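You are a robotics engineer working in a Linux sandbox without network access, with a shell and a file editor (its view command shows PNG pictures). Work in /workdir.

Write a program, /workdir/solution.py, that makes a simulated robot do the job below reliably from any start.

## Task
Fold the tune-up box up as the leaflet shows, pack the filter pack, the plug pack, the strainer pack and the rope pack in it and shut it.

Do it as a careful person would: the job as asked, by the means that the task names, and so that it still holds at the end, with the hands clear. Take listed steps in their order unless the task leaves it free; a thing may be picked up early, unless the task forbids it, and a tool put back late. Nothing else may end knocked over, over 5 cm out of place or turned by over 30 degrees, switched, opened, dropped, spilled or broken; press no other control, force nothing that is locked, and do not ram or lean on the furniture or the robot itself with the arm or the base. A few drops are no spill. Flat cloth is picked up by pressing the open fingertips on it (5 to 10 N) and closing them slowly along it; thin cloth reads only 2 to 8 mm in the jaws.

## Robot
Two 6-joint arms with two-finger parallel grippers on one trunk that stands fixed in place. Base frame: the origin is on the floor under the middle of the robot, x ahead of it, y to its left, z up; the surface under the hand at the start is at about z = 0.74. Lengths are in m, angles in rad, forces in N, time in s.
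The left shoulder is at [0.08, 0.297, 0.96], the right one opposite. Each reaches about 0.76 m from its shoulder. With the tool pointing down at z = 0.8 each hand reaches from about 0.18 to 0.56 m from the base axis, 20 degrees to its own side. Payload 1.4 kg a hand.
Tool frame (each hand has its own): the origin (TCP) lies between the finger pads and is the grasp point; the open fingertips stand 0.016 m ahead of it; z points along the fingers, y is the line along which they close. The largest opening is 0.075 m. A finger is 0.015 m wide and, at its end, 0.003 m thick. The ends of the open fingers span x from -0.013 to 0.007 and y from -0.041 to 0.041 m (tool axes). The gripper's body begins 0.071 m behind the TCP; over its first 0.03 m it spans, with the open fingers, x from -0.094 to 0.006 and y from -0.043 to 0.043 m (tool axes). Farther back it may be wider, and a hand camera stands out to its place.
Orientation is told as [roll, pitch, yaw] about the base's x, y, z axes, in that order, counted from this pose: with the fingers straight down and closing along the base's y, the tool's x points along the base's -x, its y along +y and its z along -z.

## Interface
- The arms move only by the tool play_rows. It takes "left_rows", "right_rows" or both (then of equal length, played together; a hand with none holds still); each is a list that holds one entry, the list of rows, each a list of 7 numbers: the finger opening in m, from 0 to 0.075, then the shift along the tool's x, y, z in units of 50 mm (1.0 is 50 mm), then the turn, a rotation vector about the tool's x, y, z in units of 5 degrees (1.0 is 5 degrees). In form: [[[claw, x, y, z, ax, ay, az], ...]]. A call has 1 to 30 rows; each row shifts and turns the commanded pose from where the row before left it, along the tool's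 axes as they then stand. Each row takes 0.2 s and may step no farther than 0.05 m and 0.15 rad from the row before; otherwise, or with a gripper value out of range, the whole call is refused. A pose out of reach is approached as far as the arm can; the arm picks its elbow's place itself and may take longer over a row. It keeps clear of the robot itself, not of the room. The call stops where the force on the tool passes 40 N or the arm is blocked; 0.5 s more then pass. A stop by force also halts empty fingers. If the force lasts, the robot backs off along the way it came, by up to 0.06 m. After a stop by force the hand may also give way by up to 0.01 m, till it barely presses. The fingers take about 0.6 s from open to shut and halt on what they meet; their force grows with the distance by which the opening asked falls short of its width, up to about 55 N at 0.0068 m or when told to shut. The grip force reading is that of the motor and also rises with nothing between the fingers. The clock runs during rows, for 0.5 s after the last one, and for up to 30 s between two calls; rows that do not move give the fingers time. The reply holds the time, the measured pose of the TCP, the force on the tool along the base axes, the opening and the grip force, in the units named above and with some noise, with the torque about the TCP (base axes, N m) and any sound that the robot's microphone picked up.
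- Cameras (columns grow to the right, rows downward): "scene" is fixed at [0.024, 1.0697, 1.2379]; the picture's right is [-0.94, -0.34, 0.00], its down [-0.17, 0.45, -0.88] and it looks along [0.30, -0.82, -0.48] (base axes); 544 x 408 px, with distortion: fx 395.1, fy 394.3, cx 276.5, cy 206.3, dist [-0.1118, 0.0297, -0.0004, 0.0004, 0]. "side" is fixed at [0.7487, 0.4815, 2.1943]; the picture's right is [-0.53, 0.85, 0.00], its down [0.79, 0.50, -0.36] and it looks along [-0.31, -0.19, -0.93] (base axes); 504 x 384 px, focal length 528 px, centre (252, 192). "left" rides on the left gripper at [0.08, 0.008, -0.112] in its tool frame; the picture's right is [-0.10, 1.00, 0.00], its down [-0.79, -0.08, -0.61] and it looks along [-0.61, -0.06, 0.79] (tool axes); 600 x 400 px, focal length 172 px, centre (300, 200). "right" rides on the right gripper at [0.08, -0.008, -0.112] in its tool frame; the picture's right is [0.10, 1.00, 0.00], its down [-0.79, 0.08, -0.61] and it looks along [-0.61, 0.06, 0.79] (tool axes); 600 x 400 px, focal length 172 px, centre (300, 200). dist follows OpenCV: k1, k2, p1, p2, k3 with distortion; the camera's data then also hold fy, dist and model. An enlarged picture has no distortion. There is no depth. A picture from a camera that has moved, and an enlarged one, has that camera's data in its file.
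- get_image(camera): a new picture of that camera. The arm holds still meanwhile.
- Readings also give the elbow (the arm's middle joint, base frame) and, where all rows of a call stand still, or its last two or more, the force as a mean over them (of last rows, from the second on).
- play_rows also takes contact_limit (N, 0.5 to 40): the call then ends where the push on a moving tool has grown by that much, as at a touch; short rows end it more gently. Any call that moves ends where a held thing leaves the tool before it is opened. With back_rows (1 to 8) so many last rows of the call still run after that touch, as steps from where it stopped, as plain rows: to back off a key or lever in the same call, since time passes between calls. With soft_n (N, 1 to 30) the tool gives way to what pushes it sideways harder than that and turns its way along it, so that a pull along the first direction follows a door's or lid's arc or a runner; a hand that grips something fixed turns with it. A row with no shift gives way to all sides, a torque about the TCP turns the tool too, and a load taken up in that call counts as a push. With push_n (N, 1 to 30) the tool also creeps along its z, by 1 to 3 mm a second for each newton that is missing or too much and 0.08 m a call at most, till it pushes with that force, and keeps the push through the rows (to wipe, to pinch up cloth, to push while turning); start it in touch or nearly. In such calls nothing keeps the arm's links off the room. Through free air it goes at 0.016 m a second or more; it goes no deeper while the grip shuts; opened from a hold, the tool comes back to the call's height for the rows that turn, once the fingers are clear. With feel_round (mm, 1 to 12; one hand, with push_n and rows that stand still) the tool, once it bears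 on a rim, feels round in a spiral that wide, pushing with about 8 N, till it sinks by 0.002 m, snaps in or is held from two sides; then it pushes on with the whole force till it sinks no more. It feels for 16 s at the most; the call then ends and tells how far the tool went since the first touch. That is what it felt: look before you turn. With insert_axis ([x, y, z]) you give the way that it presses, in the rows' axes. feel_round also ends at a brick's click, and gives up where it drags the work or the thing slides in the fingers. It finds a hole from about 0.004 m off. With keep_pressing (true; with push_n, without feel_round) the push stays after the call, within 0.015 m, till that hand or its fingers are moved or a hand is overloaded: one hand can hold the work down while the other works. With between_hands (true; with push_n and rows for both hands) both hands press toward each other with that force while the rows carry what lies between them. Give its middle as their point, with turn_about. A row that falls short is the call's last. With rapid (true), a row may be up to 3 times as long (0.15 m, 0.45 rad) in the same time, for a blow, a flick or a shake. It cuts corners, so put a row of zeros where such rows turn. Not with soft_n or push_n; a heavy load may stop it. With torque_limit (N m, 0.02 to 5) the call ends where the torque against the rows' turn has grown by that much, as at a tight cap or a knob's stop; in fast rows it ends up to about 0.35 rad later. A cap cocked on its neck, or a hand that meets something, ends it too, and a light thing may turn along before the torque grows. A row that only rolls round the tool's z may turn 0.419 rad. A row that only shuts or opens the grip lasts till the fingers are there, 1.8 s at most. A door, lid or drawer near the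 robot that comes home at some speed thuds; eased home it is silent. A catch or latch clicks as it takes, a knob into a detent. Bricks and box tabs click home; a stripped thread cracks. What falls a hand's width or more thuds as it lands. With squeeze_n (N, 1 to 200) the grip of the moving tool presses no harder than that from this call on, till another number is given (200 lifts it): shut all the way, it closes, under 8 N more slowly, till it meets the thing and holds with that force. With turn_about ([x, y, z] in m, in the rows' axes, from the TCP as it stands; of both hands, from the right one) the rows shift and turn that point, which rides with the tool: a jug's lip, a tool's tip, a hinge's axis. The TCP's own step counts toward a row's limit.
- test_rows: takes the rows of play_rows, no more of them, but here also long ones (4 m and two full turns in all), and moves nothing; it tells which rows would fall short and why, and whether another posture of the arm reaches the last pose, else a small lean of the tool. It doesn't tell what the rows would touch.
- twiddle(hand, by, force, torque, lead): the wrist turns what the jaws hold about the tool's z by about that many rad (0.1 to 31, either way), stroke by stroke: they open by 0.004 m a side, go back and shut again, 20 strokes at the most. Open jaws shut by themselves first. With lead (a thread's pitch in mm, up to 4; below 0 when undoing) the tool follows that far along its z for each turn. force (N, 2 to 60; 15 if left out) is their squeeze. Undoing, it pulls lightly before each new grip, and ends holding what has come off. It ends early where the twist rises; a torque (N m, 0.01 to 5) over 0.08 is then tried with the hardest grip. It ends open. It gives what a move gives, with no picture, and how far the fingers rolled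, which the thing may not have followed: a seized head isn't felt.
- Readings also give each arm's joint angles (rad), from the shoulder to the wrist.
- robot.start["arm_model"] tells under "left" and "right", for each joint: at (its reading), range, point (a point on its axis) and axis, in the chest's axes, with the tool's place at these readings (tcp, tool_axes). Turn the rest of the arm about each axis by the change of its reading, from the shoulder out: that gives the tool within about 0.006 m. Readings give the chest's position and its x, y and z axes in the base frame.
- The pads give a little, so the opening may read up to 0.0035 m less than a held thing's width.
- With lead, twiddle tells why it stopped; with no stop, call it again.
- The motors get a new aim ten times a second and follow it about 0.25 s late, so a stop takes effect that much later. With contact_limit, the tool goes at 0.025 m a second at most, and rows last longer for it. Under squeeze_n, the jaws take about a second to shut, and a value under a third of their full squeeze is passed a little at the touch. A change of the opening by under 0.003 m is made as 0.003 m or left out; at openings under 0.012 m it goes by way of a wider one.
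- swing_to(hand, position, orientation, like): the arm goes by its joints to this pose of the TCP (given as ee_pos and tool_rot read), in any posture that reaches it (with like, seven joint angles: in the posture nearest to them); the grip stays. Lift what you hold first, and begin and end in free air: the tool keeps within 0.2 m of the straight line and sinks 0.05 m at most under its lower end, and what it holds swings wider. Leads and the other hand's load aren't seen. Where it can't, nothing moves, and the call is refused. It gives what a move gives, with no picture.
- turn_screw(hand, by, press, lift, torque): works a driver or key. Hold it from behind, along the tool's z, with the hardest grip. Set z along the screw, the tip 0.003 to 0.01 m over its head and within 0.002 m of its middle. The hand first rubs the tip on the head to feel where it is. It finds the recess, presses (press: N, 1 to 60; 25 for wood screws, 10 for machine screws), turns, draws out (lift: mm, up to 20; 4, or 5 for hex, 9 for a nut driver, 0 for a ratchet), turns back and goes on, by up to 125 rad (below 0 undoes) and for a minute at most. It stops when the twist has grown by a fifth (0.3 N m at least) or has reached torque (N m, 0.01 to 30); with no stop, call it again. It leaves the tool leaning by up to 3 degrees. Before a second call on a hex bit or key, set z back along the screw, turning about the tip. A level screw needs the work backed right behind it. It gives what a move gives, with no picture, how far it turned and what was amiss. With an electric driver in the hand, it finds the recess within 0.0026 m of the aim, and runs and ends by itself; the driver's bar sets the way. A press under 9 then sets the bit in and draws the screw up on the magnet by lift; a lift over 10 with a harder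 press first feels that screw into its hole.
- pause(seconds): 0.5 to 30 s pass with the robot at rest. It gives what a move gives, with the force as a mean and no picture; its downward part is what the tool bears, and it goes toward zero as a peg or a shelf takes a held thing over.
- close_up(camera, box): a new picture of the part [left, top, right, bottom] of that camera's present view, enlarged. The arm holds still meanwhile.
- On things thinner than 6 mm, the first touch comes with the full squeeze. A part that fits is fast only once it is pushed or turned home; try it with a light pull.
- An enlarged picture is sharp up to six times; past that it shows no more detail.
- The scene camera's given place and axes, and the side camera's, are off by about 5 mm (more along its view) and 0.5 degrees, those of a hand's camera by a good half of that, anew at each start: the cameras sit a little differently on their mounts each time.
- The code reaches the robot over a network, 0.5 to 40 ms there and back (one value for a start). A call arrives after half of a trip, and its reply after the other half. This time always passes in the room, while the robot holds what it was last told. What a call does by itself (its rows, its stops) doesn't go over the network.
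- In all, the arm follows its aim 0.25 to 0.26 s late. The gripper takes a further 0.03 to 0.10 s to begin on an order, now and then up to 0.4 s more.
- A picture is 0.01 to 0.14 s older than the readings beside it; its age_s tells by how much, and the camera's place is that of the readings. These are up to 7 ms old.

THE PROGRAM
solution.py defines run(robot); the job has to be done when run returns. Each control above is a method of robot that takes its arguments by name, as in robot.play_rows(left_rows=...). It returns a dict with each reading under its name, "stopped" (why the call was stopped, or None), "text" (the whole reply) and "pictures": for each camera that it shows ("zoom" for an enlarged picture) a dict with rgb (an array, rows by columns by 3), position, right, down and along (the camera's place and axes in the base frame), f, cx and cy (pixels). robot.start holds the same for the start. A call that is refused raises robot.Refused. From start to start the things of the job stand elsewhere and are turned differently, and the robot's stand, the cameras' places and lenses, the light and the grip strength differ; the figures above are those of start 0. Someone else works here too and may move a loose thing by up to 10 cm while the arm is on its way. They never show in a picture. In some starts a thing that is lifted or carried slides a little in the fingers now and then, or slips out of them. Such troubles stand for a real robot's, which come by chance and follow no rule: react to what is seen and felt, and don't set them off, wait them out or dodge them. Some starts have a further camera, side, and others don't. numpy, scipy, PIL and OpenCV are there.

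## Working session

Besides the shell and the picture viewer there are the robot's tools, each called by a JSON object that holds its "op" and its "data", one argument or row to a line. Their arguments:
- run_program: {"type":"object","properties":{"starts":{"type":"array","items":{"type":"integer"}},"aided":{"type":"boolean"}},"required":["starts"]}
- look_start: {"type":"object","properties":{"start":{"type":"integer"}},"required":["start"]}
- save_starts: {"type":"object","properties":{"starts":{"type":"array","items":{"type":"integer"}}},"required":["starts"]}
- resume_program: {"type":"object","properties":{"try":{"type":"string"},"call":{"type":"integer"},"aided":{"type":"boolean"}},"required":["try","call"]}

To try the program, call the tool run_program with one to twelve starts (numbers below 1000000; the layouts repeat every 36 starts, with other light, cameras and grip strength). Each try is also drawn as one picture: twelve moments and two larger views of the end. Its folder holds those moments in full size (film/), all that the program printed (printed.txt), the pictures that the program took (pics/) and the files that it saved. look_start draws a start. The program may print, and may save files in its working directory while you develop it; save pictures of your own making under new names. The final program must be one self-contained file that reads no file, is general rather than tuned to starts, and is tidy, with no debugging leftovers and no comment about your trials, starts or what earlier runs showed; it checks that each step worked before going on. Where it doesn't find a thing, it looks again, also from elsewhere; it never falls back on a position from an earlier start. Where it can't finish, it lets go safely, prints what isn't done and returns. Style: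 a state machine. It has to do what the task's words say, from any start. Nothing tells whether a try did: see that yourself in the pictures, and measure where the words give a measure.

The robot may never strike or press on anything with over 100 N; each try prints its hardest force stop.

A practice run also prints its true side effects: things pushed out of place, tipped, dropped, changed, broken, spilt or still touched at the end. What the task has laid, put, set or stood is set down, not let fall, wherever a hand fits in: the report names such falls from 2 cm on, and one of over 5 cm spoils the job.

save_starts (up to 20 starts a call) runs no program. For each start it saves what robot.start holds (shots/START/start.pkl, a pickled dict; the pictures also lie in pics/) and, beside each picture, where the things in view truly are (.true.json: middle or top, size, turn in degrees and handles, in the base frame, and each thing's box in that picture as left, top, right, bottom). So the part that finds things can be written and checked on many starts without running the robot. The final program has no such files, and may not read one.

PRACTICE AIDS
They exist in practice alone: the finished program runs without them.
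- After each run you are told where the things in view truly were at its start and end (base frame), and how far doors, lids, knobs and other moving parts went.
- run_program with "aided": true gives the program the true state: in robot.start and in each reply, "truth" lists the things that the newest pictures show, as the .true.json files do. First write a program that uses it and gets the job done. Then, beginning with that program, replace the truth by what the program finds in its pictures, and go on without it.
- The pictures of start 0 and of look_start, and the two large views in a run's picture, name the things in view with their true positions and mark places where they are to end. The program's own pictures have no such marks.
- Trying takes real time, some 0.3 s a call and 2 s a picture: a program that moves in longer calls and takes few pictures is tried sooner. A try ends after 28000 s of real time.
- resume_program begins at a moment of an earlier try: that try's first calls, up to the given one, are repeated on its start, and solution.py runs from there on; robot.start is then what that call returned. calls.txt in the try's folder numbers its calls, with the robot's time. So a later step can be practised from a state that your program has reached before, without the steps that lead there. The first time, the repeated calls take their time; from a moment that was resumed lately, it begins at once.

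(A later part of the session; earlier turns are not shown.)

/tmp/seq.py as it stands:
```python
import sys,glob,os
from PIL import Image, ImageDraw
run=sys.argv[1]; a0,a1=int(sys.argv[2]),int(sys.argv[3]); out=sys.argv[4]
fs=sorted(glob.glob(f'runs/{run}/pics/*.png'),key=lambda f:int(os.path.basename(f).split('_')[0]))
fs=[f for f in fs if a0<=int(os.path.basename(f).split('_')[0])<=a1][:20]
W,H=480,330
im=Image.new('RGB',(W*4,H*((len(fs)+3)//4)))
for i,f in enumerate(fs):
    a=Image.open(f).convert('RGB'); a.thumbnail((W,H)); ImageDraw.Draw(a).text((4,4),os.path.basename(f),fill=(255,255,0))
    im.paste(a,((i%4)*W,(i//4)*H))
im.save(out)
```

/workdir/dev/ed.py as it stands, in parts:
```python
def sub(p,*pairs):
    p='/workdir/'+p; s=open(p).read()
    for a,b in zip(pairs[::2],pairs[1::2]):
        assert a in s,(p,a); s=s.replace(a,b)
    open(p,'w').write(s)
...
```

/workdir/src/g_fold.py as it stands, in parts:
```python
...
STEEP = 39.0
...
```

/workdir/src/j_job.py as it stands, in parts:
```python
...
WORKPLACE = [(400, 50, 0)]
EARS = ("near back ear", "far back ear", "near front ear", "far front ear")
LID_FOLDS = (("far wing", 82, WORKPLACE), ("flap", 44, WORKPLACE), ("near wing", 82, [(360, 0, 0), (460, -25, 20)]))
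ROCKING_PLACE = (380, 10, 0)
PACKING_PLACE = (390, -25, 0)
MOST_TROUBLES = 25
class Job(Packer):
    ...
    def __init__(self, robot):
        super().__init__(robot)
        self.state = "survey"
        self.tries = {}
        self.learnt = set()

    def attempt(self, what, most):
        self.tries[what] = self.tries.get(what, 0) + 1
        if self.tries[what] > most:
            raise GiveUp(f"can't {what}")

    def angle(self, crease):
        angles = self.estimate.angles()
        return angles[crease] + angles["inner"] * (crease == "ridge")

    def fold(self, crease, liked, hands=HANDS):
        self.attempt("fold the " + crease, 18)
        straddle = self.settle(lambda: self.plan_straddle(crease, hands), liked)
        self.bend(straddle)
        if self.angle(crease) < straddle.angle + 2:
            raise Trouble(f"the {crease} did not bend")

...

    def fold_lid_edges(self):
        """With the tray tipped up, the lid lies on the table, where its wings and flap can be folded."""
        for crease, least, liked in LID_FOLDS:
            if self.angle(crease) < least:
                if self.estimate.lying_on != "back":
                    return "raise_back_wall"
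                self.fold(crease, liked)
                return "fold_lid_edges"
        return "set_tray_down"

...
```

View /tmp/s230.png

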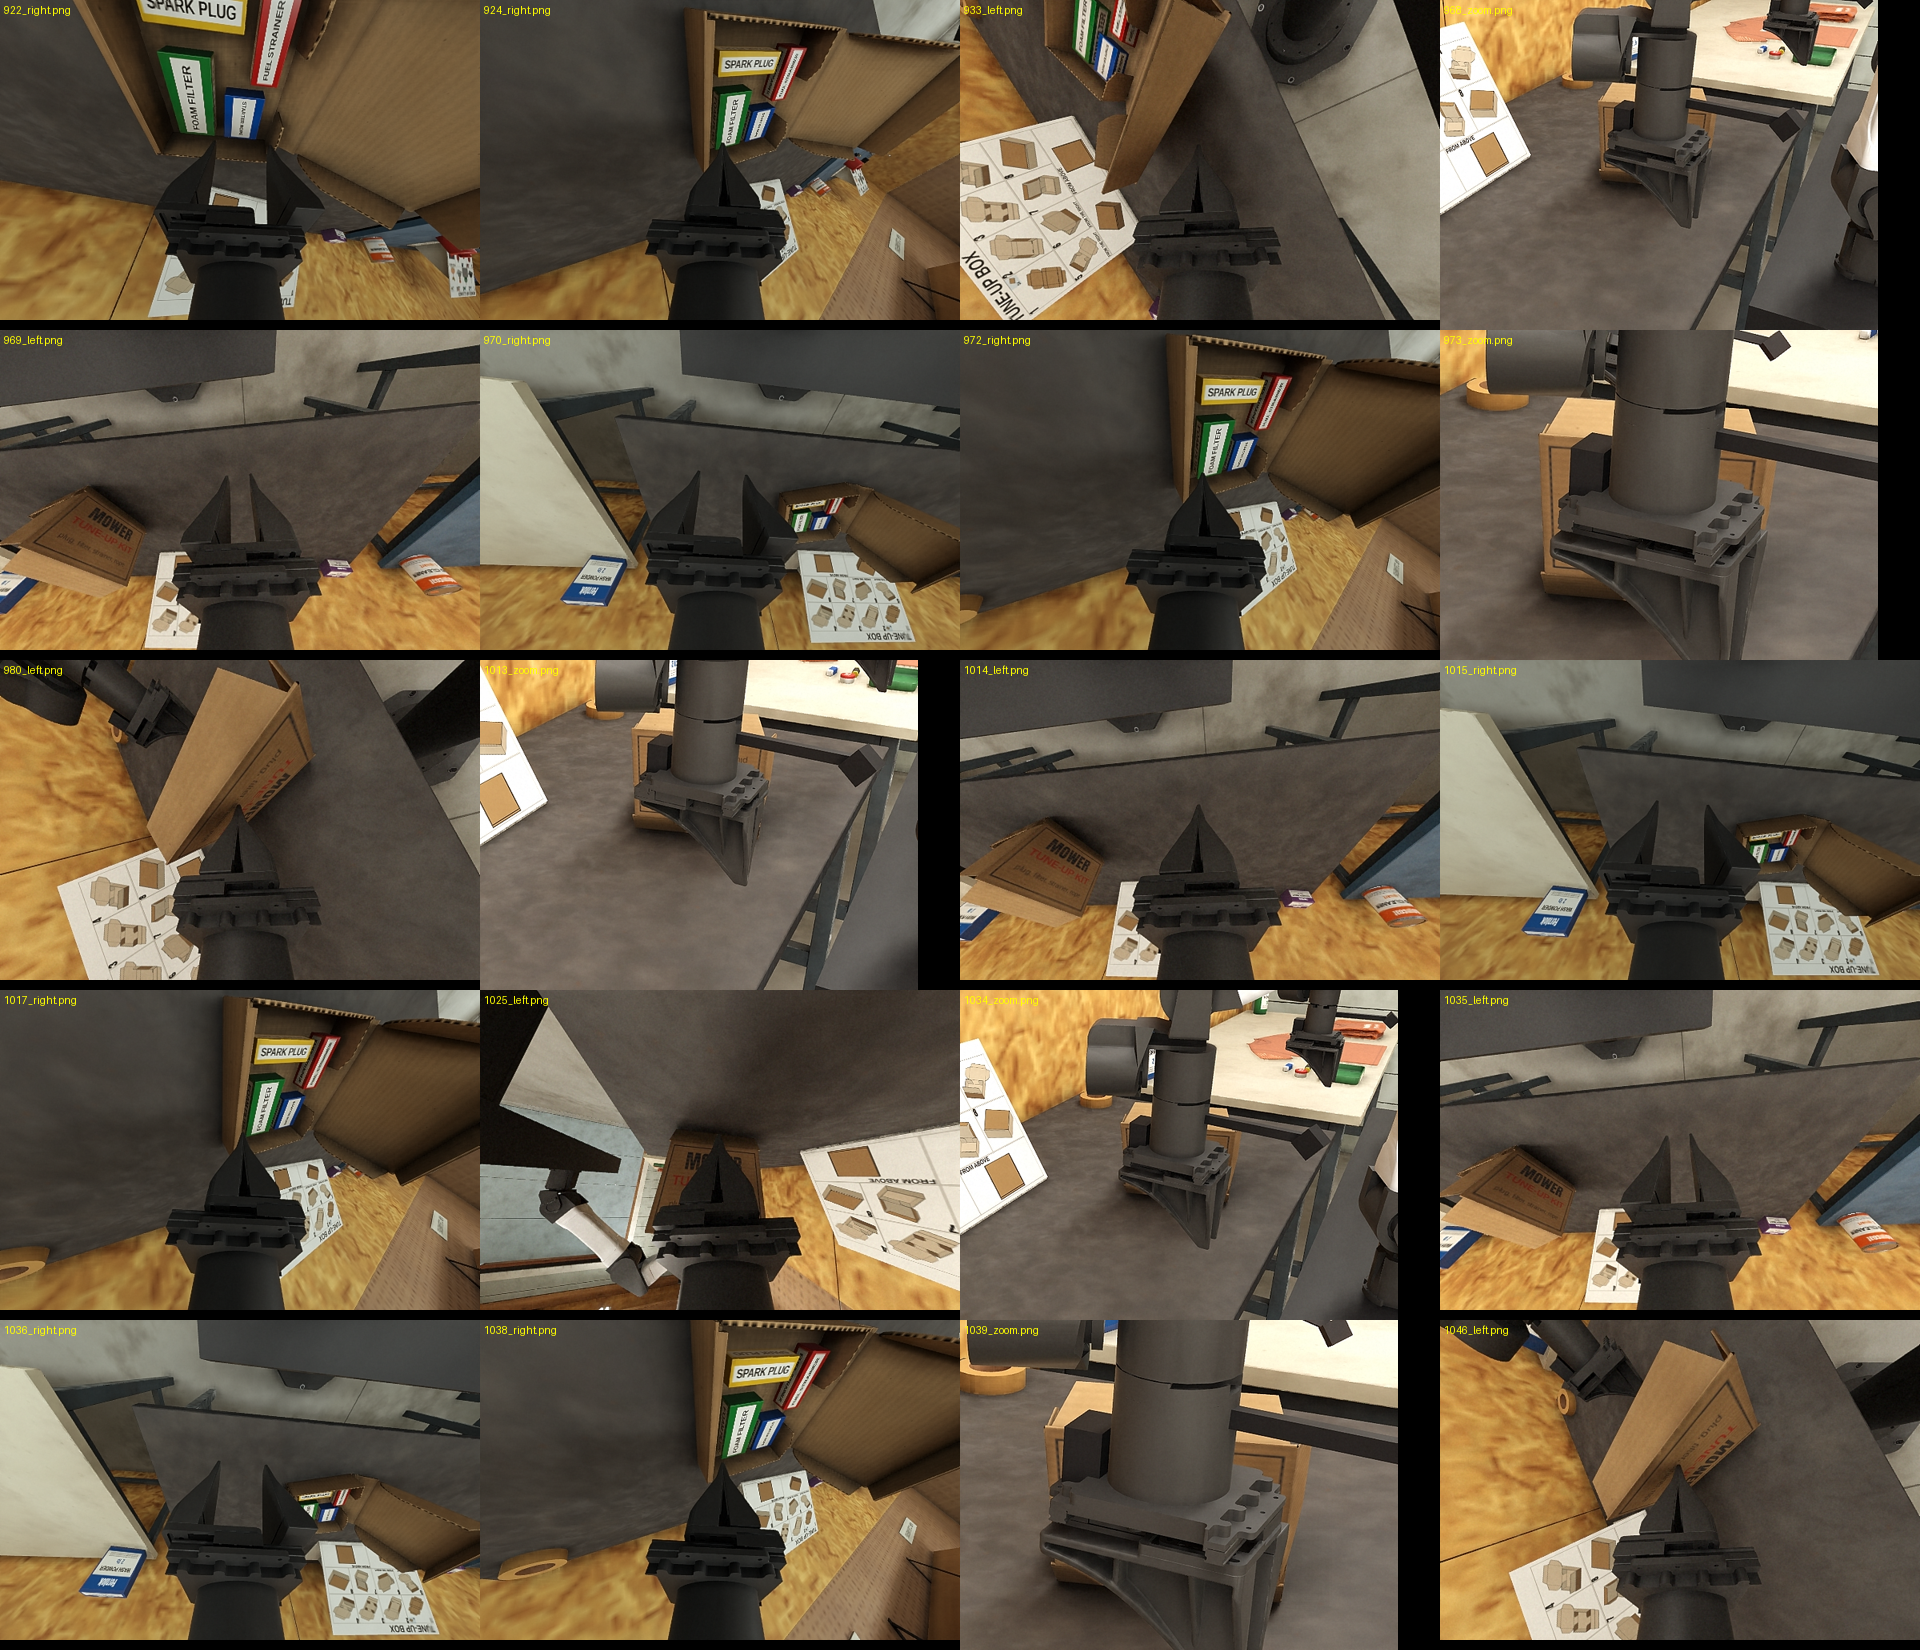

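View /tmp/s237.png

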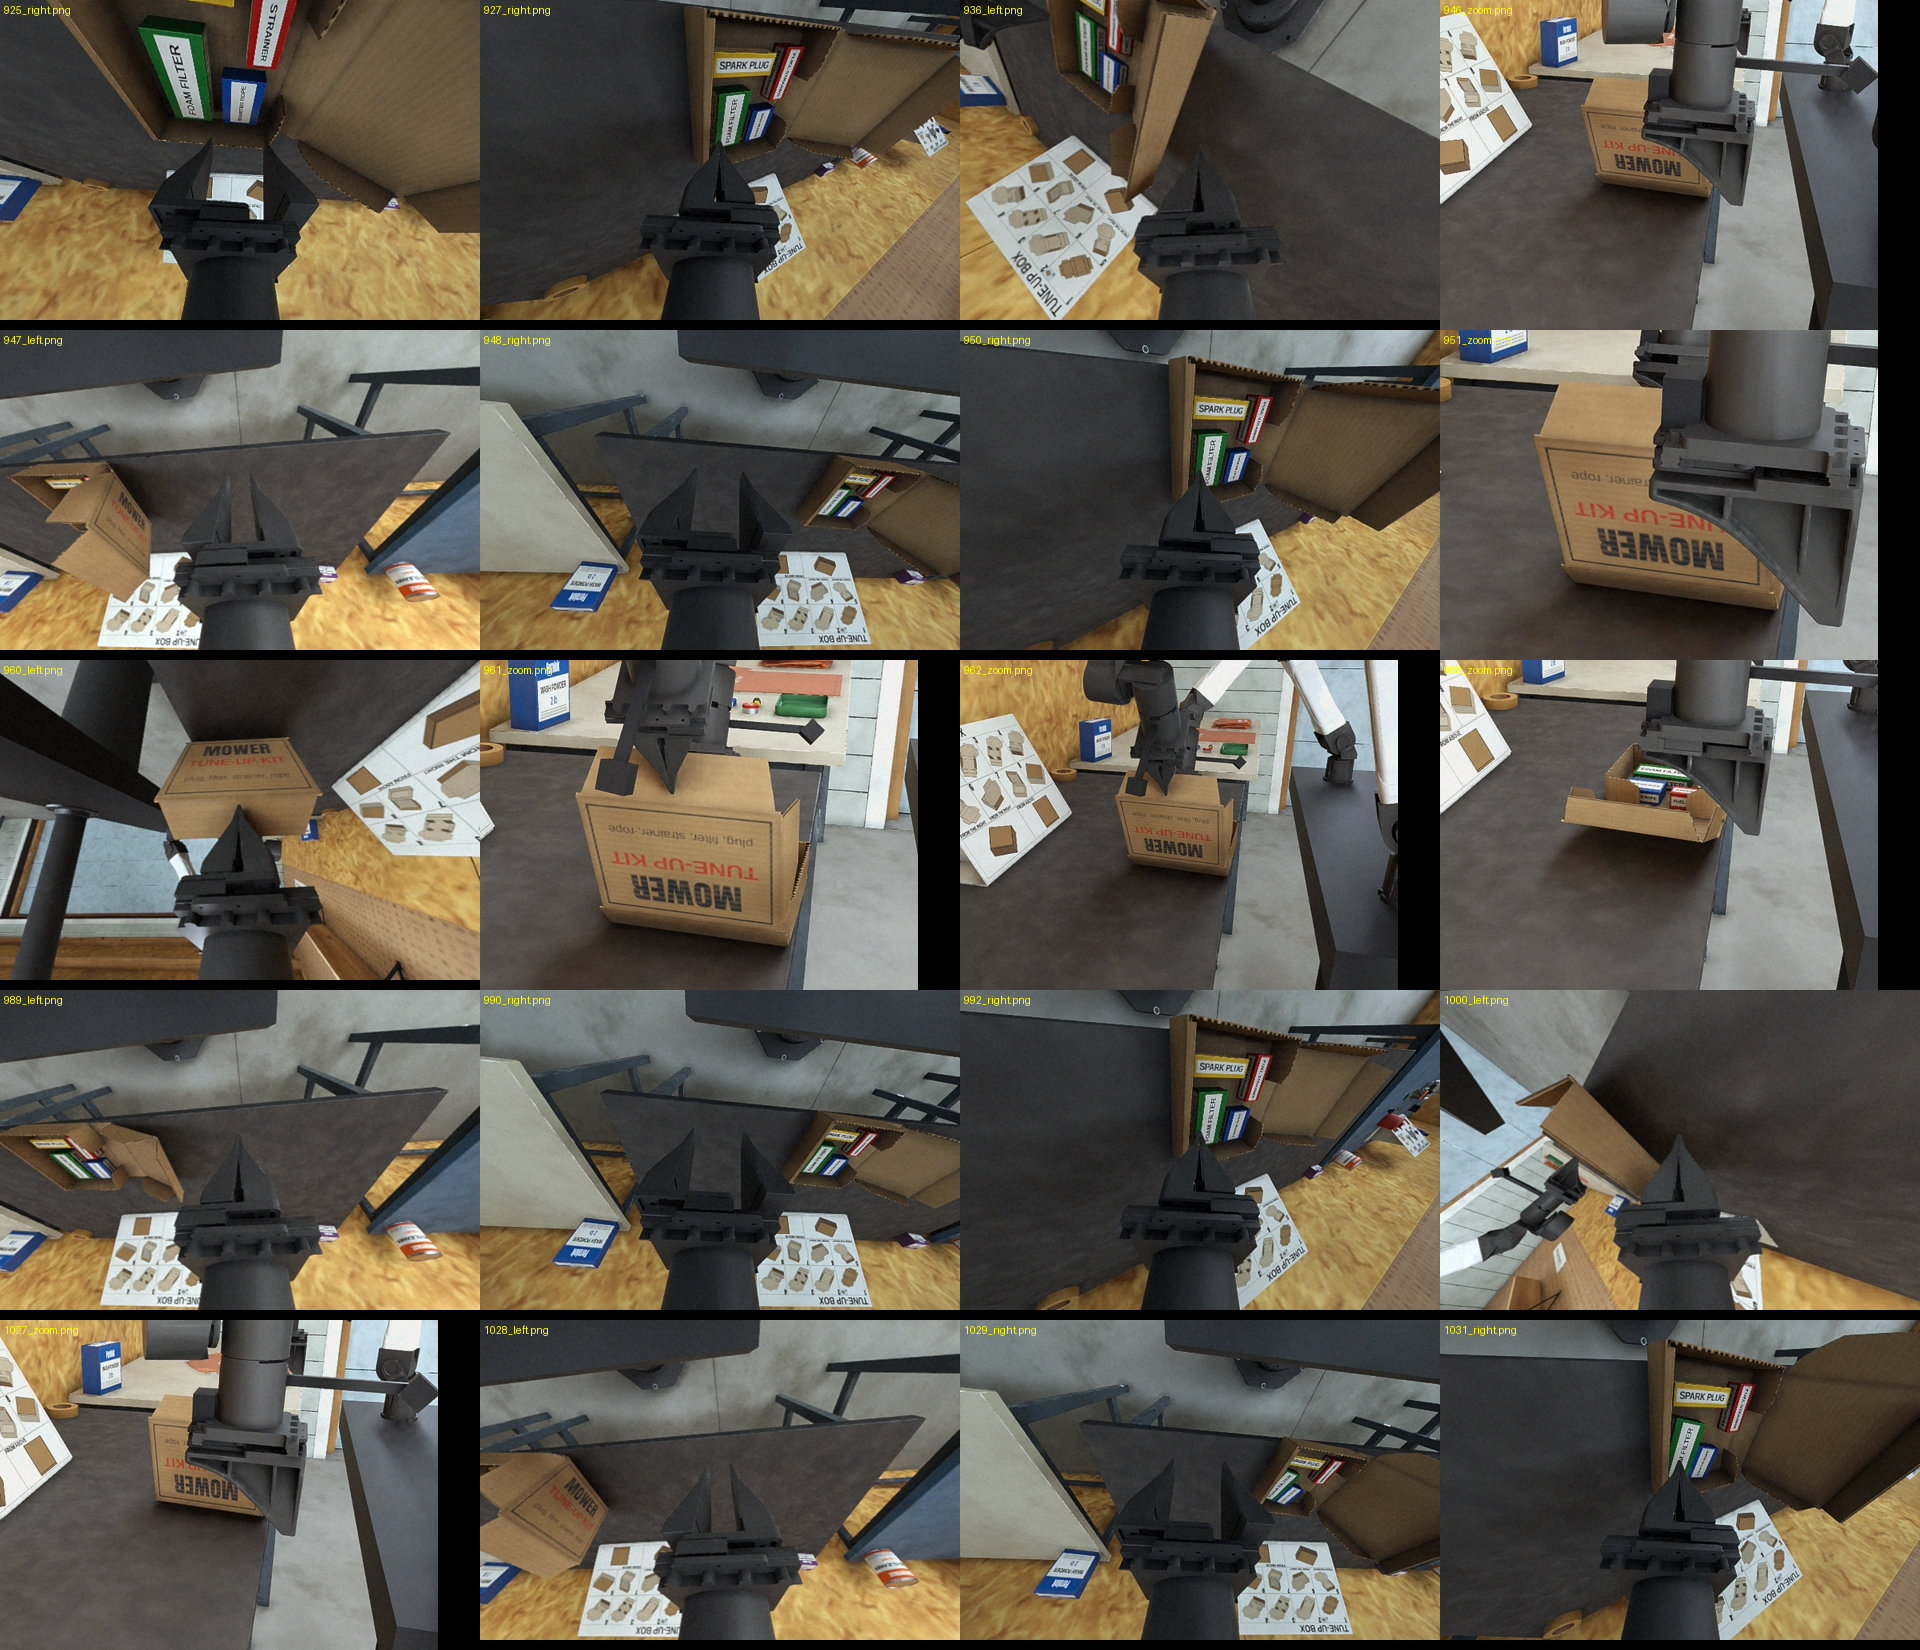

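```bash
cd /workdir; python3 - <<'E'
import glob,re
for f in sorted(glob.glob('runs/1[1-4][0-9]_start*/log.txt')):
    L=open(f).read().splitlines()
    out=[]
    for i,l in enumerate(L):
        m=re.findall(r'\b([nf]W)=(-?\d+)/(-?\d+)',l)
        if m and ' v' in l: out+= [f'{a}{b}/{c}' for a,b,c in m]
        if ' held' in l:
            seg=' '.join(L[max(0,i-6):i+1])
            pk=re.findall(r'\b([nf]W)=(\d+)[ }]',seg)
            if pk: out.append('^'+pk[-1][0]+pk[-1][1])
    if out:
        ded=[x for k,x in enumerate(out) if k==0 or x!=out[k-1]]
        print(f[5:-8],' '.join(ded)[:260])
E
grep -n "wing" src/c_box.py; grep -n -B12 -A10 "held" runs/140_start213/log.txt | tail -48 | cut -c1-150
```

```text
110_start0 fW15/16 fW24/25 fW40/40 ^fW124 fW72/72 ^fW154 fW92/92 nW22/21 nW34/35 nW56/56 ^nW125 nW72/72 ^nW156 nW89/93 nW86/92
110_start1 fW22/21 fW36/36 fW49/49 ^fW156 fW93/93 nW22/21 nW36/35 ^nW89 nW48/48 ^nW154 nW94/92
110_start6 fW23/22 fW35/36 ^fW90 fW49/50 ^fW153 fW88/91 nW20/20 nW35/34 nW56/55 ^nW160 nW95/95
112_start13 fW19/21 fW32/34 fW56/56 ^fW153 fW105/91 fW98/91 nW1/0 nW29/27 nW40/40 ^nW146 nW87/87
112_start29 fW10/10 fW27/26 fW39/38 fW56/57 ^fW154 fW91/92 nW28/27 nW39/39 ^nW127 nW74/74 ^nW155 nW93/93 nW85/92
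112_start3 fW21/22 fW35/34 fW56/57 ^fW155 fW92/92 nW27/27 nW36/34 nW34/55 nW73/55 nW70/55 nW65/55
112_start35 fW22/21 fW35/34 fW55/56 ^fW152 fW90/91 nW1/0 nW-0/0 nW0/0 nW-1/0
112_start4 fW21/21 fW33/34 fW42/43 ^fW152 fW91/90 nW20/20 nW34/34 nW45/44 ^nW150 nW89/89 nW83/89 nW82/89 nW80/89 nW78/89 nW76/89
112_start5 fW21/21 fW35/34 fW44/44 ^fW154 fW91/92 nW26/27 nW38/39 nW38/56 nW-1/56 ^nW158 nW90/94 nW85/93
112_start9 fW17/16 fW31/30 fW41/41 ^fW127 fW73/74 ^fW156 fW93/93 nW0/0 nW26/26 nW38/38 nW55/55 ^nW158 nW95/94 nW87/94
117_start3 fW21/21 fW34/34 fW57/57 ^fW152 fW91/91 nW27/27 nW38/39 nW55/55 ^nW155 nW92/92
118_start1 fW22/22 fW35/34 fW45/45 ^fW155 fW93/93 nW22/21 nW35/34 nW45/45 ^nW151 nW90/90
118_start10 fW22/22 fW35/35 fW56/56 ^fW158 fW94/94 nW21/22 nW35/35 nW57/57 ^nW156 nW92/93 nW86/92
118_start11 fW15/15 fW30/30 fW41/41 ^fW153 fW91/91 nW22/22 nW36/35 nW46/46 ^nW152 nW90/90
118_start12 fW21/22 fW34/34 fW57/58 ^fW158 fW94/94 nW19/21 nW32/33 nW54/55 ^nW151 nW90/91
118_start14 fW22/22 fW35/34 fW43/44 ^fW82 fW49/49 ^fW155 fW89/92 nW25/27 nW39/39 ^nW129 nW75/76 ^nW158 nW94/94
118_start28 fW22/22 fW35/34 fW45/45 ^fW154 fW92/92 nW21/21 nW34/34 nW54/54 ^nW153 nW91/91
118_start35 fW22/22 fW33/33 fW53/54 ^fW152 fW91/90 nW19/20 nW32/33 nW56/57 ^nW155 nW93/92
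118_start6 fW23/22 fW33/34 fW44/44 ^fW155 fW107/92 fW104/92 fW103/92 fW101/92 fW100/92 nW20/22 nW34/35 nW57/57 ^nW158 nW94/94 nW80/93
118_start7 fW14/14 fW29/28 fW40/40 ^fW127 fW74/74 ^fW155 fW92/92 nW21/19 nW34/33 nW55/55 ^nW150 nW89/89
118_start8 fW23/22 fW35/34 fW-2/42 fW41/42 ^fW152 fW90/91 nW26/27 nW41/40 ^nW153 nW90/91 nW97/91 nW98/91 nW99/91 nW100/91 nW102/91 nW103/91 nW105/91
120_start8 ^fW91 nW98/91 nW100/91 nW102/91
121_start38 fW22/22 fW35/34 fW56/56 ^fW158 fW94/94 nW29/27 nW41/39 ^nW135 nW79/80 ^nW158 nW93/94 nW85/94
121_start39 fW19/20 fW33/33 fW58/58 ^fW155 fW93/92 nW24/24 nW36/36 nW55/55 ^nW152 nW91/91
121_start40 fW20/22 fW35/34 fW46/46 ^fW155 fW94/93 nW22/21 nW35/34 nW57/56 ^nW154 nW91/92
121_start51 fW22/22 fW35/34 fW46/46 ^fW151 fW90/90 nW27/27 nW39/39 ^nW126 nW73/72 ^nW155 nW92/93 nW85/92
121_start52 fW14/14 fW29/29 fW40/40 ^fW149 fW88/88 nW27/26 nW38/38 nW57/57 ^nW151 nW90/90
121_start53 fW22/22 fW35/35 fW57/57 ^fW156 fW92/93 nW22/22 nW35/34 nW55/55 ^nW156 nW94/93 nW86/92
121_start54 fW23/22 fW35/35 fW45/45 ^fW154 fW92/92 nW0/0 nW3/0 nW18/21 nW31/33 nW41/42 ^nW130 nW77/77 ^nW156 nW89/93
121_start55 fW21/21 fW34/34 fW54/55 ^fW155 fW93/93 nW27/27 nW38/39 nW55/56 ^nW153 nW90/91
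121_start56 fW22/22 fW34/34 fW44/45 ^fW153 fW104/91 nW29/27 nW39/38 ^nW147 nW88/88
121_start57 fW22/22 fW35/35 fW44/45 ^fW153 fW91/92 nW29/27 nW41/39 ^nW149 nW88/89
121_start58 fW24/22 fW36/35 fW44/44 ^fW152 fW102/90 fW100/90 fW96/90 nW27/27 nW39/39 nW57/57 ^nW157 nW105/94 nW105/93
121_start59 fW22/22 fW34/34 fW44/45 ^fW154 fW91/92 nW20/21 nW31/33 nW41/43 ^nW151 nW91/90
122_start39 ^fW92
128_start77 fW19/19 fW27/27 fW54/54 ^fW154 fW92/92
130_start101 fW9/10 fW27/26 fW39/39 ^fW119 fW72/73 ^fW156 fW93/93 nW29/27 nW40/39 ^nW146 nW87/86
130_start102 fW11/11 fW27/26 fW38/38 fW56/57 ^fW156 fW93/93 nW24/23 nW37/36 nW54/54 ^nW152 nW90/91
130_start103 fW15/14 fW29/28 fW40/40 ^fW118 fW69/70 ^fW157 fW90/94 nW28/26 nW39/38 ^nW134 nW78/79 ^nW153 nW91/91
130_start104 fW18/19 fW31/31 fW55/56 ^fW152 fW90/90 nW27/27 nW38/38 nW55/55 ^nW154 nW98/92 nW99/92 nW103/92 nW84/91
132_start201 fW22/22 fW35/34 fW56/56 ^fW157 fW92/94 nW31/27 nW40/40 ^nW149 nW89/89
132_start204 fW21/21 fW33/34 fW56/57 ^fW156 fW92/93 nW20/21 nW33/34 nW57/57 ^nW154 nW94/92
140_start208 fW22/22 fW34/34 fW44/44 ^fW152 fW91/91 nW22/20 nW33/34 nW43/44 ^nW153 nW91/91
140_start209 fW11/11 fW27/26 fW38/38 fW59/59 ^fW155 fW92/92 nW26/27 nW39/38 ^nW146 nW86/86
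140_start211 fW24/22 fW36/35 fW55/55 ^fW158 fW94/94 nW28/28 nW40/40 ^nW149 nW88/89
140_start212 fW21/21 fW34/34 fW44/44 ^fW137 fW77/77 ^fW154 fW92/92 nW26/27 nW38/39 nW57/58 ^nW156 nW95/93 nW85/93
140_start213 fW22/22 fW34/34 fW56/56 ^fW155 fW92/92 nW29/27 nW41/40 ^nW147 nW88/87
140_start214 fW23/22 fW36/35 fW56/56 ^fW157 fW93/94 nW28/27 nW39/38 nW56/56 ^nW157 nW94/93
140_start215 fW23/22 fW35/34 fW44/44 ^fW154 fW91/91 nW21/20 nW34/34 nW44/44 ^nW149 nW88/89
25:    wing = [(92.5, 146.3), (100, 148), (110, 154.3), (120, 164), (129, 179), (137.2, 195.3), (137.2, 278.7),
44:        panels[name + " wing"] = ("lid", (s * 92.5, 0), -s * Y, place(wing))
666-[785] 1278s down plug 3.7 | r -57,-15,15 F=-3,-2,8 g=24.5/14N
667-[788] 1280s sight r plug 330,-32,80 m2.4 p0.75 g1.2
668-[788] 1280s sight r plug 397,-65,32 m25.3 p1.00 g1.1
669-[788] 1280s sight r plug 458,-67,37 m6.2 p0.00 g1.3
670-[789] 1280s sight r plug 325,-33,89 m2.6 p1.00 g0.6
671-[789] 1280s sight r plug 405,-80,167 m4.8 p0.33 g0.6
672-[789] 1280s    p154 plug off by -4,10 -2
673-[789] 1280s == pack
--
680-[795] 1298s pulled | r 178,-197,26 F=2,1,2 g=0.0/39N
681-[798] 1300s sight r strainer 571,-216,44 m0.6 p1.00 g1.2
682-[798] 1300s    p156 strainer off by -6,1 -1
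683-[798] 1300s == pack
684-[798] 1300s best take the strainer pack: 12.2
685-[800] 1308s sight r strainer 574,-218,45 m0.7 p1.00 g1.1
686-[800] 1308s    p157 strainer off by -3,-1 -0
687-[805] 1315s took strainer | r 192,-197,9 F=4,0,2 g=29.2/13N
688-[806] 1317s == pack
689-[806] 1317s best set it down: 2.1
690-[808] 1323s fit r 0 0.80 d=1,0,0
691-[808] 1323s    v158 at 381,-24,0 
692:[809] 1323s held strainer 4,0,-6 0,0,0 0.4 0.50
693-[812] 1328s    !! stopped in row 2 (right hand): the force changed by as much as was asked; the  <moved -1,3,0> | r -45,58,13 F=1,1,1 g=29.2/13N
694-[813] 1328s tried | r -45,58,12 F=1,2,6 g=29.2/13N
695-[813] 1328s down strainer -4.5 | r -45,58,12 F=1,2,6 g=29.2/13N
696-[816] 1331s sight r strainer 339,38,-180 m0.6 p0.47 g1.2 <moved -1,3,-1>
697-[817] 1331s sight r strainer 339,38,-180 m0.3 p0.58 g0.6
698-[817] 1331s    p161 strainer off by -4,3 0
699-[817] 1331s == pack
700-[817] 1331s best take the rope pack: 16.5
701-[819] 1336s sight r rope 431,-477,-0 m1.0 p1.00 g1.1
702-[819] 1336s    p162 rope off by -6,-1 -0
703-[823] 1343s took rope | r 46,-455,8 F=2,-1,0 g=49.3/7N
704-[824] 1344s == pack
705-[824] 1344s best set it down: 3.7
706-[827] 1352s fit r 0 0.93 d=-1,4,-1
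707-[827] 1352s    v163 at 380,-20,-1 
708:[828] 1352s held rope 1,-1,-2 0,0,0 0.4 0.53
709-[832] 1358s    !! stopped in row 2 (right hand): the force changed by as much as was asked; the  | r 35,35,9 F=3,2,-1 g=49.0/19N
710-[833] 1359s tried | r 35,35,7 F=4,2,3 g=49.0/10N
711-[834] 1360s    !! stopped in row 1 (right hand): the force changed by as much as was asked; the  | r 35,35,7 F=3,2,2 g=49.0/10N
712-[835] 1361s tried | r 35,35,6 F=0,0,5 g=49.0/10N
713-[835] 1361s down rope -5.6 | r 35,35,6 F=0,0,5 g=49.0/10N
714-[838] 1363s sight r rope 420,14,-0 m1.2 p1.00 g1.2
715-[838] 1363s    p165 rope off by -2,1 1
716-[838] 1363s == pack
717-[838] 1363s == shut_lid
718-[838] 1363s best shut the lid: 13.5
```

```bash
cd /workdir; sed -n '/    # -- the box/,/    # -- learning/p' src/f_zeyes.py; sed -n '/def scan/,/def fit/p' src/d_see.py | head -90; cat dev/run.py | head -120
```

```text
    # -- the box

    def assume(self, angles, spread=3.0):
        for crease, angle in angles.items():
            self.estimate.loosen(self.estimate.crease_index(crease), spread, angle)

    def disturbed(self, *creases, drift=4.0):
        """Notes that the box may have slid, and that some creases have new angles."""
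        self.unsure.update(creases)
        self.calm = False
        self.estimate.blur(self.estimate.part["place"], [drift, drift, 0.35 * drift])
        for crease, angle in self.estimate.angles().items():
            self.estimate.blur(self.estimate.crease_index(crease), 2.0 if angle > 3 and crease not in self.firm else 0.2)

    def overview(self, margin=30.0):
        """The fixed camera's picture, enlarged round the box."""
        corners = np.vstack(panel_slabs(self.estimate.frames()))
        return self.view("scene", (corners[None] + margin * CORNERS[:, None]).reshape(-1, 3))

    def fit_box(self, views, span, turn):
        """Searches for the box and takes in what the pictures show of it; returns whether it was found."""
        estimate, place = self.estimate, self.estimate.part["place"]
        before = estimate.x.copy(), estimate.P.copy()
        x = estimate.search(views, span, turn)
        estimate.blur(place, np.abs(x - estimate.x)[place] + (1.5, 1.5, 0.5))
        for crease in sorted(self.unsure, key=CREASES.index):
            estimate.scan(views, x, crease)
        share = estimate.fit(views, x)
        self.note(f"#fit {'+'.join(v.name[0] for v in views)} {span} {share:.2f} d={ints((estimate.x - before[0])[place])}")
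        if share < FOUND:
            estimate.x, estimate.P = before
            return False
        for ear in (crease for crease in self.unsure if crease.endswith(" ear")):
            estimate.scan(views, estimate.x, ear)
        if estimate.angles()["back"] < 10:
            estimate.lying_on = "floor"
        self.unsure, self.calm = set(), True
        return True

    def refind_box(self, views):
        """Searches widely; the box may also have rocked over its back crease."""
        estimate = self.estimate
        for _ in range(2):
            if self.fit_box(views, 130, 30):
                return
            if estimate.angles()["back"] > 10:
                estimate.lying_on = "floor" if estimate.lying_on == "back" else "back"
                self.disturbed("back")
        if not self.fit_box([self.view(camera) for camera in ("scene", *HANDS)], 330, 50):
            raise Trouble("the box is not to be made out")

    def look(self, hand):
        """Brings the estimate up to date from where a hand is."""
        expected, calm = self.estimate.frames()["floor"], self.calm
        own = self.view(hand)
        if (calm and self.fit_box([own], 0, 0)) or self.fit_box([own, self.overview()], 24, 8):
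            return
        self.refind_box([own, self.overview(130)])
        if calm and sum(apart(expected, self.estimate.frames()["floor"])) > 30:
            raise Trouble("the box is not where it was")

    def find_box(self):
        """Finds the flat blank anywhere on the table."""
        estimate, place = self.estimate, self.estimate.part["place"]
        scene = self.view("scene")
        estimate.loosen(place, (20, 20, 3), (430, 180, 0))
        estimate.x = estimate.search([scene], 260, 50)
        found = [self.fit_box([scene], 12, 5)] + [self.fit_box([self.view(hand)], 70, 10) for hand in HANDS]
        if sum(found) < 2:
            raise Trouble("the blank is not to be seen")

    # -- learning the errors of arms and cameras
    def scan(self, views, x, crease):
        """Tries a crease at all angles and enters the one that agrees best with the pictures; unseen, it stays as it was.

        The two creases of the ridge are tried together; until it is locked, the inner one takes most of the bend."""
        shares = {"ridge": 0.1, "inner": 0.9} if crease == "ridge" else {crease: 1.0}
        index, shares = [self.crease_index(name) for name in shares], np.array(list(shares.values()))
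        angles = np.arange(0, STEEPEST.get(crease.split()[-1], 110) + 1, 3.0)
        scores, before = [], x[index].sum()
        for angle in angles:
            x[index] = angle * shares
            scores.append(sum(agreement(view, self.frames(x), crease) for view in views) - 0.5 * abs(angle - before))
        x[index] = angles[np.argmax(scores)] * shares
        self.loosen(index, 5.0, x[index])

    def fit(self, views, x):
"""Development wrapper: logs, saves views and states. solution.py: from run import *"""
import sys; sys.path.insert(0,'/workdir/src'); sys.path.insert(0,'/workdir/dev')
import builtins,pickle,os,copy,time,glob
def ints(v): return ','.join(str(int(round(x))) for x in v)
builtins.ints=ints
def wrap(a,p=360.): return (a+p/2)%p-p/2
from j_job import *
from util import draw,sheet,true_box
np.set_printoptions(precision=1,suppress=True,linewidth=200)
NAMES={'left side':'near side','right side':'far side','left front ear':'near front ear','right front ear':'far front ear','left back ear':'near back ear','right back ear':'far back ear','front wall':'front','wall top':'ridge','inner wall':'inner','back wall':'back','lid':'lid','lid flap':'flap','left lid wing':'near wing','right lid wing':'far wing'}
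SHORT={'near side':'nS','far side':'fS','near front ear':'nFE','far front ear':'fFE','near back ear':'nBE','far back ear':'fBE','front':'F','ridge':'R','inner':'I','back':'B','lid':'L','flap':'T','near wing':'nW','far wing':'fW'}
def true_angles(reply): return {NAMES[t['name'][12:]]:t['now'] for t in reply.get('truth',[]) if t['name'][12:] in NAMES}
def tthing(reply,name='tune-up box'): return next((t for t in reply.get('truth',[]) if t['name']==name),None)
class Counting:
    def __init__(s,r): s.f=open('texts.txt','w'); s.r=r; s.n=0; s.start=r.start; s.Refused=r.Refused; s.last=r.start
    def __getattr__(s,k):
        f=getattr(s.r,k)
        if not callable(f): return f
        def g(**a):
            s.n+=1; s.last=f(**a)
            if k not in ('get_image','close_up'): s.f.write(f"[{s.n}] {k} "+str({x:y for x,y in a.items() if 'rows' not in x})+' '+str(s.last.get('text')).replace('\n',' | ')+'\n'); s.f.flush()
            return s.last
        return g
class Dev(Job):
    """Everything goes to log.txt; only lines that matter are printed."""
    stop_at=None; keep_views=True; verbose=False
    def __init__(s,robot):
        if 'left_ee_pos' not in robot.start: robot.start=robot.pause(seconds=0.5)
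        super().__init__(Counting(robot)); s.ang={}; s.shown={}; s.k=0; s.tb=None; s.logf=open('log.txt','w')
        mv=s.hands.move
        def loud(*a,**k):
            r=mv(*a,**k)
            if r: s.note('#   !! '+r[:40]+r[52:90],*a[0])
            elif s.verbose: s.note('#    .',*a[0])
            return r
        s.hands.move=loud
    def truth(s):
        r=s.hands.robot.last; s.ang.update(true_angles(r)); s.tb=tthing(r) or s.tb
    def note(s,text,*hands):
        if 'take hold of the blank: -' in text: return
        s.truth(); r=s.hands.reply; out=f"[{s.hands.robot.n}] {r['time']:.0f}s {text.lstrip('#')}"
        new=[k for k in CREASES if k in s.ang and abs(s.ang[k]-s.shown.get(k,0))>1.5]; s.shown.update({k:s.ang[k] for k in new})
        if new: out+=' {'+' '.join(f'{SHORT[k]}={s.ang[k]:.0f}' for k in new)+'}'
        if s.tb:
            b=np.array([s.tb['centre'][0]*1e3,s.tb['centre'][1]*1e3,s.tb['yaw']]); d=b-getattr(s,'b0',b)
            if np.abs(d).max()>1.5 or not hasattr(s,'b0'): s.b0=b; out+=f' <moved {ints(d)}>'
        for h in hands:
            T=inv(s.estimate.box())@s.where(h); Bx=s.estimate.box()[:3,:3]
            out+=f" | {h[0]} {ints(apply(T,(1,0,TIP)))} F={ints(Bx.T@s.hands.force(h))} g={s.hands.gap(h):.1f}/{r[h+'_grip_force']:.0f}N"
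        if hands and r.get('heard'): out+=f" heard={r['heard']}"
        s.logf.write(out+'\n'); s.logf.flush()
    def view(s,cam,around=None):
        v=super().view(cam,around); s.truth(); s.k+=1; v.k=s.k; v.truth=s.hands.robot.last.get('truth')
        return v
    def dump(s,views,tag):
        if not s.keep_views: return
        vs=[]
        for v in views:
            w=copy.copy(v); w.hsv=w.card=w.warm=None; w.rgb=cv2.imencode('.png',v.rgb)[1]; w.hidden=np.packbits(v.hidden>.5); w.robot=np.packbits(v.robot>0); w.box=np.packbits(v.box>0); vs.append(w)
        pickle.dump(dict(views=vs,est=s.estimate,unsure=s.unsure,things=s.things,packed=s.packed,ang=s.ang,box=s.tb),open(f'{tag}{views[-1].k:03d}.pkl','wb'))
    def fit_box(s,views,span,turn):
        s.dump(views,'v'); u=set(s.unsure); ok=super().fit_box(views,span,turn); E=s.estimate; a=E.angles(); b=s.tb
        off=[f"{SHORT[k]}={a[k]:.0f}"+(f"/{s.ang[k]:.0f}" if k in s.ang else '') for k in CREASES if k in u or (k in s.ang and abs(a[k]-s.ang[k])>6)]
        err=E.x[E.part['place']]-[b['centre'][0]*1e3,b['centre'][1]*1e3,b['yaw']] if b and E.lying_on=='floor' else None
        s.note(f"#   v{views[-1].k} at {ints(E.x[E.part['place']])} {' '.join(off)}"+(f" ERR {ints(err)}" if err is not None and (np.abs(err)>(7,7,2)).any() else ''))
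        return ok
    def sight(s,view,name,doubt):
        s.dump([view],'p'); ok=super().sight(view,name,doubt); t=tthing({'truth':view.truth or []},name+' pack')
        if ok and t: P=s.pose_of(name); s.note(f"#   p{view.k} {name} off by {ints(P[:2,3]-np.array(t['centre'][:2])*1e3)} {wrap(heading(P[:,0])-t['yaw'],180):.0f}")
        return ok
    def see_held(s,hand,name,grasp):
        g=super().see_held(hand,name,grasp); return g
    def note_edges(s,views): s.dump(views,'e')
    def find_table_edges(s):
        super().find_table_edges(); s.note('edges '+' '.join(f'{o:.0f}/{heading(n):.1f}' for n,o in s.edges))
    def recover(s):
        s.note('RECOVER '+s.why); super().recover()
    why=''
    def step(s):
        s.save()
        if s.stop_at and s.stop_at(s): raise SystemExit
        s.note('== '+s.state); t=time.process_time()
        try: return super().step()
        except Trouble as e: s.why=str(e); raise
    SAVED=('estimate','things','packed','gains','unsure','firm','calm','edges','held','state','tries','learnt','ang','k')
    def save(s):
        d={k:getattr(s,k) for k in s.SAVED}; d['hands']=(s.hands.told,s.hands.grip); d['pics']={k:dict(p,rgb=np.zeros_like(p['rgb'])[:,:,:1].repeat(3,2)) for k,p in s.hands.robot.start['pictures'].items()}
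        import gzip; pickle.dump(d,gzip.open(f's{s.hands.robot.n:04d}.pkl','wb',1))
    def load(s,run,n):
        import gzip; d=pickle.load(gzip.open(glob.glob(f'/workdir/runs/{run if "_" in run else run+"_start*"}/s{n:04d}.pkl')[0],'rb'))
        s.hands.told,s.hands.grip=d.pop('hands')
        for k,p in d.pop('pics').items(): s.hands.robot.start.setdefault('pictures',{})[k]=p
        s.__dict__.update(d); s.hands.robot.n+=n
def go(robot,resume=None,stop_at=None,tweak=None):
    R=Dev(robot); R.stop_at=stop_at
    if resume: R.load(*resume)
    if tweak: tweak(R)
    try: R.run()
    except SystemExit: pass
    finally: R.note('END '+R.state); print('END',R.state,R.hands.robot.n)
    return R
def load_views(path):
    d=pickle.load(open(path,'rb'))
    for v in d['views']:
        v.rgb=cv2.imdecode(v.rgb,1); h,w=v.rgb.shape[:2]
        v.hidden=np.unpackbits(v.hidden)[:h*w].reshape(h,w).astype(np.float32); v.robot=np.unpackbits(v.robot)[:h*w].reshape(h,w)
        if hasattr(v,'box'): v.box=np.unpackbits(v.box)[:h*w].reshape(h,w)
        v.hsv=cv2.cvtColor(cv2.GaussianBlur(v.rgb.astype(np.float32)/255,(0,0),0.6),cv2.COLOR_RGB2HSV).transpose(2,0,1)
        v.card=card_likeness(v.rgb); v.warm=v.rgb[...,0].astype(np.float32)-v.rgb[...,2]
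    return d
```

```bash
cd /workdir; python3 - <<'E'
import sys; sys.path.insert(0,'dev')
from ed import *
sub('src/j_job.py',
'''LID_FOLDS = (("far wing", 82, WORKPLACE), ("flap", 44, WORKPLACE), ("near wing", 82, [(360, 0, 0), (460, -25, 20)]))
''','''LID_FOLDS = (("far wing", 82, WORKPLACE), ("flap", 44, WORKPLACE), ("near wing", 82, [(360, 0, 0), (460, -25, 20)]))
WING_UPRIGHT = 89.5
''')
sub('src/j_job.py',
'''        self.learnt = set()

''','''        self.learnt = set()
        self.bent_from = {}             # the angle at which the last go at each crease began

''')
sub('src/j_job.py',
'''        if self.angle(crease) < straddle.angle + 2:
''','''        self.bent_from[crease] = straddle.angle
        if self.angle(crease) < min(straddle.angle + 2, 82):
''')
sub('src/j_job.py',
'''    def fold_lid_edges(self):
''','''    def gets_another_go(self, crease):
        """A wing that leans out would land on the side wall, and a go that begins at a low angle bends it too little."""
        what = f"bend the {crease} fully"
        short = "wing" in crease and (self.angle(crease) < WING_UPRIGHT or self.bent_from.get(crease, 0) < STEEP + 3)
        if not short or self.tries.get(what, 0) >= 3:
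            return False
        self.attempt(what, 3)
        return True

    def fold_lid_edges(self):
''')
sub('src/j_job.py',
'''            if self.angle(crease) < least:
''','''            if self.angle(crease) < least or self.gets_another_go(crease):
''')
E
python3 dev/build.py; diff dev/solution_141.py solution.py; python3 /tmp/seq.py 142_start230 1078 1083 /tmp/s230.png; grep -n "def park" -A22 src/f_plan.py; grep -n "def rise" -A10 src/*.py | cut -c1-170; grep -n "def settle" -A32 src/g_fold.py; sed -n '985,1022p' runs/142_start230/calls.txt | tr '\n' ';'
```

```text
2668 lines
2409a2410
> WING_UPRIGHT = 89.5
2422a2424
>         self.bent_from = {}             # the angle at which the last go at each crease began
2437c2439,2440
<         if self.angle(crease) < straddle.angle + 2:
---
>         self.bent_from[crease] = straddle.angle
>         if self.angle(crease) < min(straddle.angle + 2, 82):
2549a2553,2561
>     def gets_another_go(self, crease):
>         """A wing that leans out would land on the side wall, and a go that begins at a low angle bends it too little."""
>         what = f"bend the {crease} fully"
>         short = "wing" in crease and (self.angle(crease) < WING_UPRIGHT or self.bent_from.get(crease, 0) < STEEP + 3)
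>         if not short or self.tries.get(what, 0) >= 3:
>             return False
>         self.attempt(what, 3)
>         return True
> 
2553c2565
<             if self.angle(crease) < least:
---
>             if self.angle(crease) < least or self.gets_another_go(crease):
190:    def park(self, hand):
191-        """Takes a hand to its own side, out of the other one's way."""
192-        T = frame(TOOL_DOWN, (250, 390 * side_of(hand), 930))
193-        if apart(self.where(hand), T)[0] > 40:
194-            self.travel(hand, T)
src/e_rig.py:54:    def rise(self, hand, height):
src/e_rig.py-55-        """Takes a hand straight up, as far as the arm allows."""
src/e_rig.py-56-        poses = (shift(0, 0, h) @ self.where(hand) for h in np.linspace(height, 0, 12))
src/e_rig.py-57-        self.go(hand, *itertools.islice((T for T in poses if posture(hand, self.estimate.reading(hand, T))[1] > 2), 1), speed=100,
src/e_rig.py-58-                settle=1)
src/e_rig.py-59-        self.rebase(hand)
src/e_rig.py-60-
src/e_rig.py-61-    def lower(self, hand, T):
src/e_rig.py-62-        """Lowers a hand toward a pose; returns whether it came to bear on something on the way.
src/e_rig.py-63-
src/e_rig.py-64-        The joints' friction can feign a touch, so each one is tried with a slight push."""
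342:    def settle(self, plan, liked):
343-        """Returns a plan for a step. If there is no comfortable one here, the blank is first moved to a place that has one,
344-        as near as may be to one of the liked places (x, y, yaw)."""
345-        with contextlib.suppress(NoRoom):
346-            return self.plan_with(plan, self.caution)
347-        places = sorted(STATIONS, key=lambda place: min(np.linalg.norm(np.subtract(place, p) / (20, 45, 10)) for p in liked))
348-        places = [place for place in (planar(*p, TABLE_Z) for p in places) if self.leeway(place) > 0]
349-        for fussiness, most in ((self.caution + 6, 30), (2, 200), (0, 200)):
350-            place = next((place for place in places[:most] if self.plan_at(place, plan, fussiness)), None)
351-            if place is not None:
352-                self.drag(place)
353-                break
354-        return plan()
355-
356-    def stroke(self, hand, T, way, force):
357-        """Sets the closed fingertips down at a pose and draws them along, pressing lightly."""
358-        self.home_in(hand, shift(0, 0, HOVER) @ T, within=2)
359-        aims = [self.pushing(hand, shift(s * way) @ T, -force * Z, TIP_POINT) for s in np.linspace(0, 1, 5)]
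360-        self.go(hand, aims[0], speed=25, settle=1)
361-        self.note("pressed", hand)
362-        self.go(hand, *aims[1:], speed=50, settle=1)
363-        self.note("pulled", hand)
364-        self.lift_off(hand)
365-
366-    def pull_in(self):
367-        """Stands the fingertips on the table behind the flat blank and draws it nearer by its edge."""
368-        box, blocks, rated = self.estimate.box(), self.blocks(), []
369-        length = min(max(box[0, 3] - 425, 40), self.inland(box[:3, 3]) - 125)
370-        way = -(length + 12) * box[:3, 0]
371-        if length < 15 or self.leeway(shift(way) @ box) < min(0, self.leeway(box)):
372-            raise NoRoom("no room to draw the blank nearer")
373-        for (cost, *spot), tilt, camera in itertools.product(PULLING_SPOTS, range(0, 61, 6), (0, -25, 25, -55, 55)):
374-            inward = heading(arm_base("left") - apply(box, spot))
985 1626.7 s get_image;986 1631.8 s play_rows;987 1636.1 s play_rows;988 1638.8 s play_rows;989 1642.8 s play_rows;990 1644.0 s play_rows;991 1646.1 s play_rows;992 1647.7 s play_rows;993 1648.8 s play_rows;994 1650.2 s play_rows;995 1652.4 s play_rows;996 1653.3 s play_rows;997 1654.2 s play_rows;998 1655.6 s play_rows;999 1657.7 s play_rows;1000 1658.6 s play_rows;1001 1659.6 s play_rows;1002 1661.7 s play_rows;1003 1662.6 s play_rows;1004 1663.6 s play_rows;1005 1665.4 s play_rows;1006 1666.4 s play_rows;1007 1667.3 s play_rows;1008 1668.8 s play_rows;1009 1670.0 s play_rows;1010 1672.3 s play_rows;1011 1673.8 s play_rows;1012 1674.8 s play_rows;1013 1675.9 s play_rows;1014 1677.4 s play_rows;1015 1683.2 s play_rows;1016 1686.3 s play_rows;1017 1686.4 s close_up;1018 1686.4 s get_image;1019 1686.4 s get_image;1020 1688.9 s get_image;1021 1689.0 s get_image;1022 1689.0 s get_image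;
```

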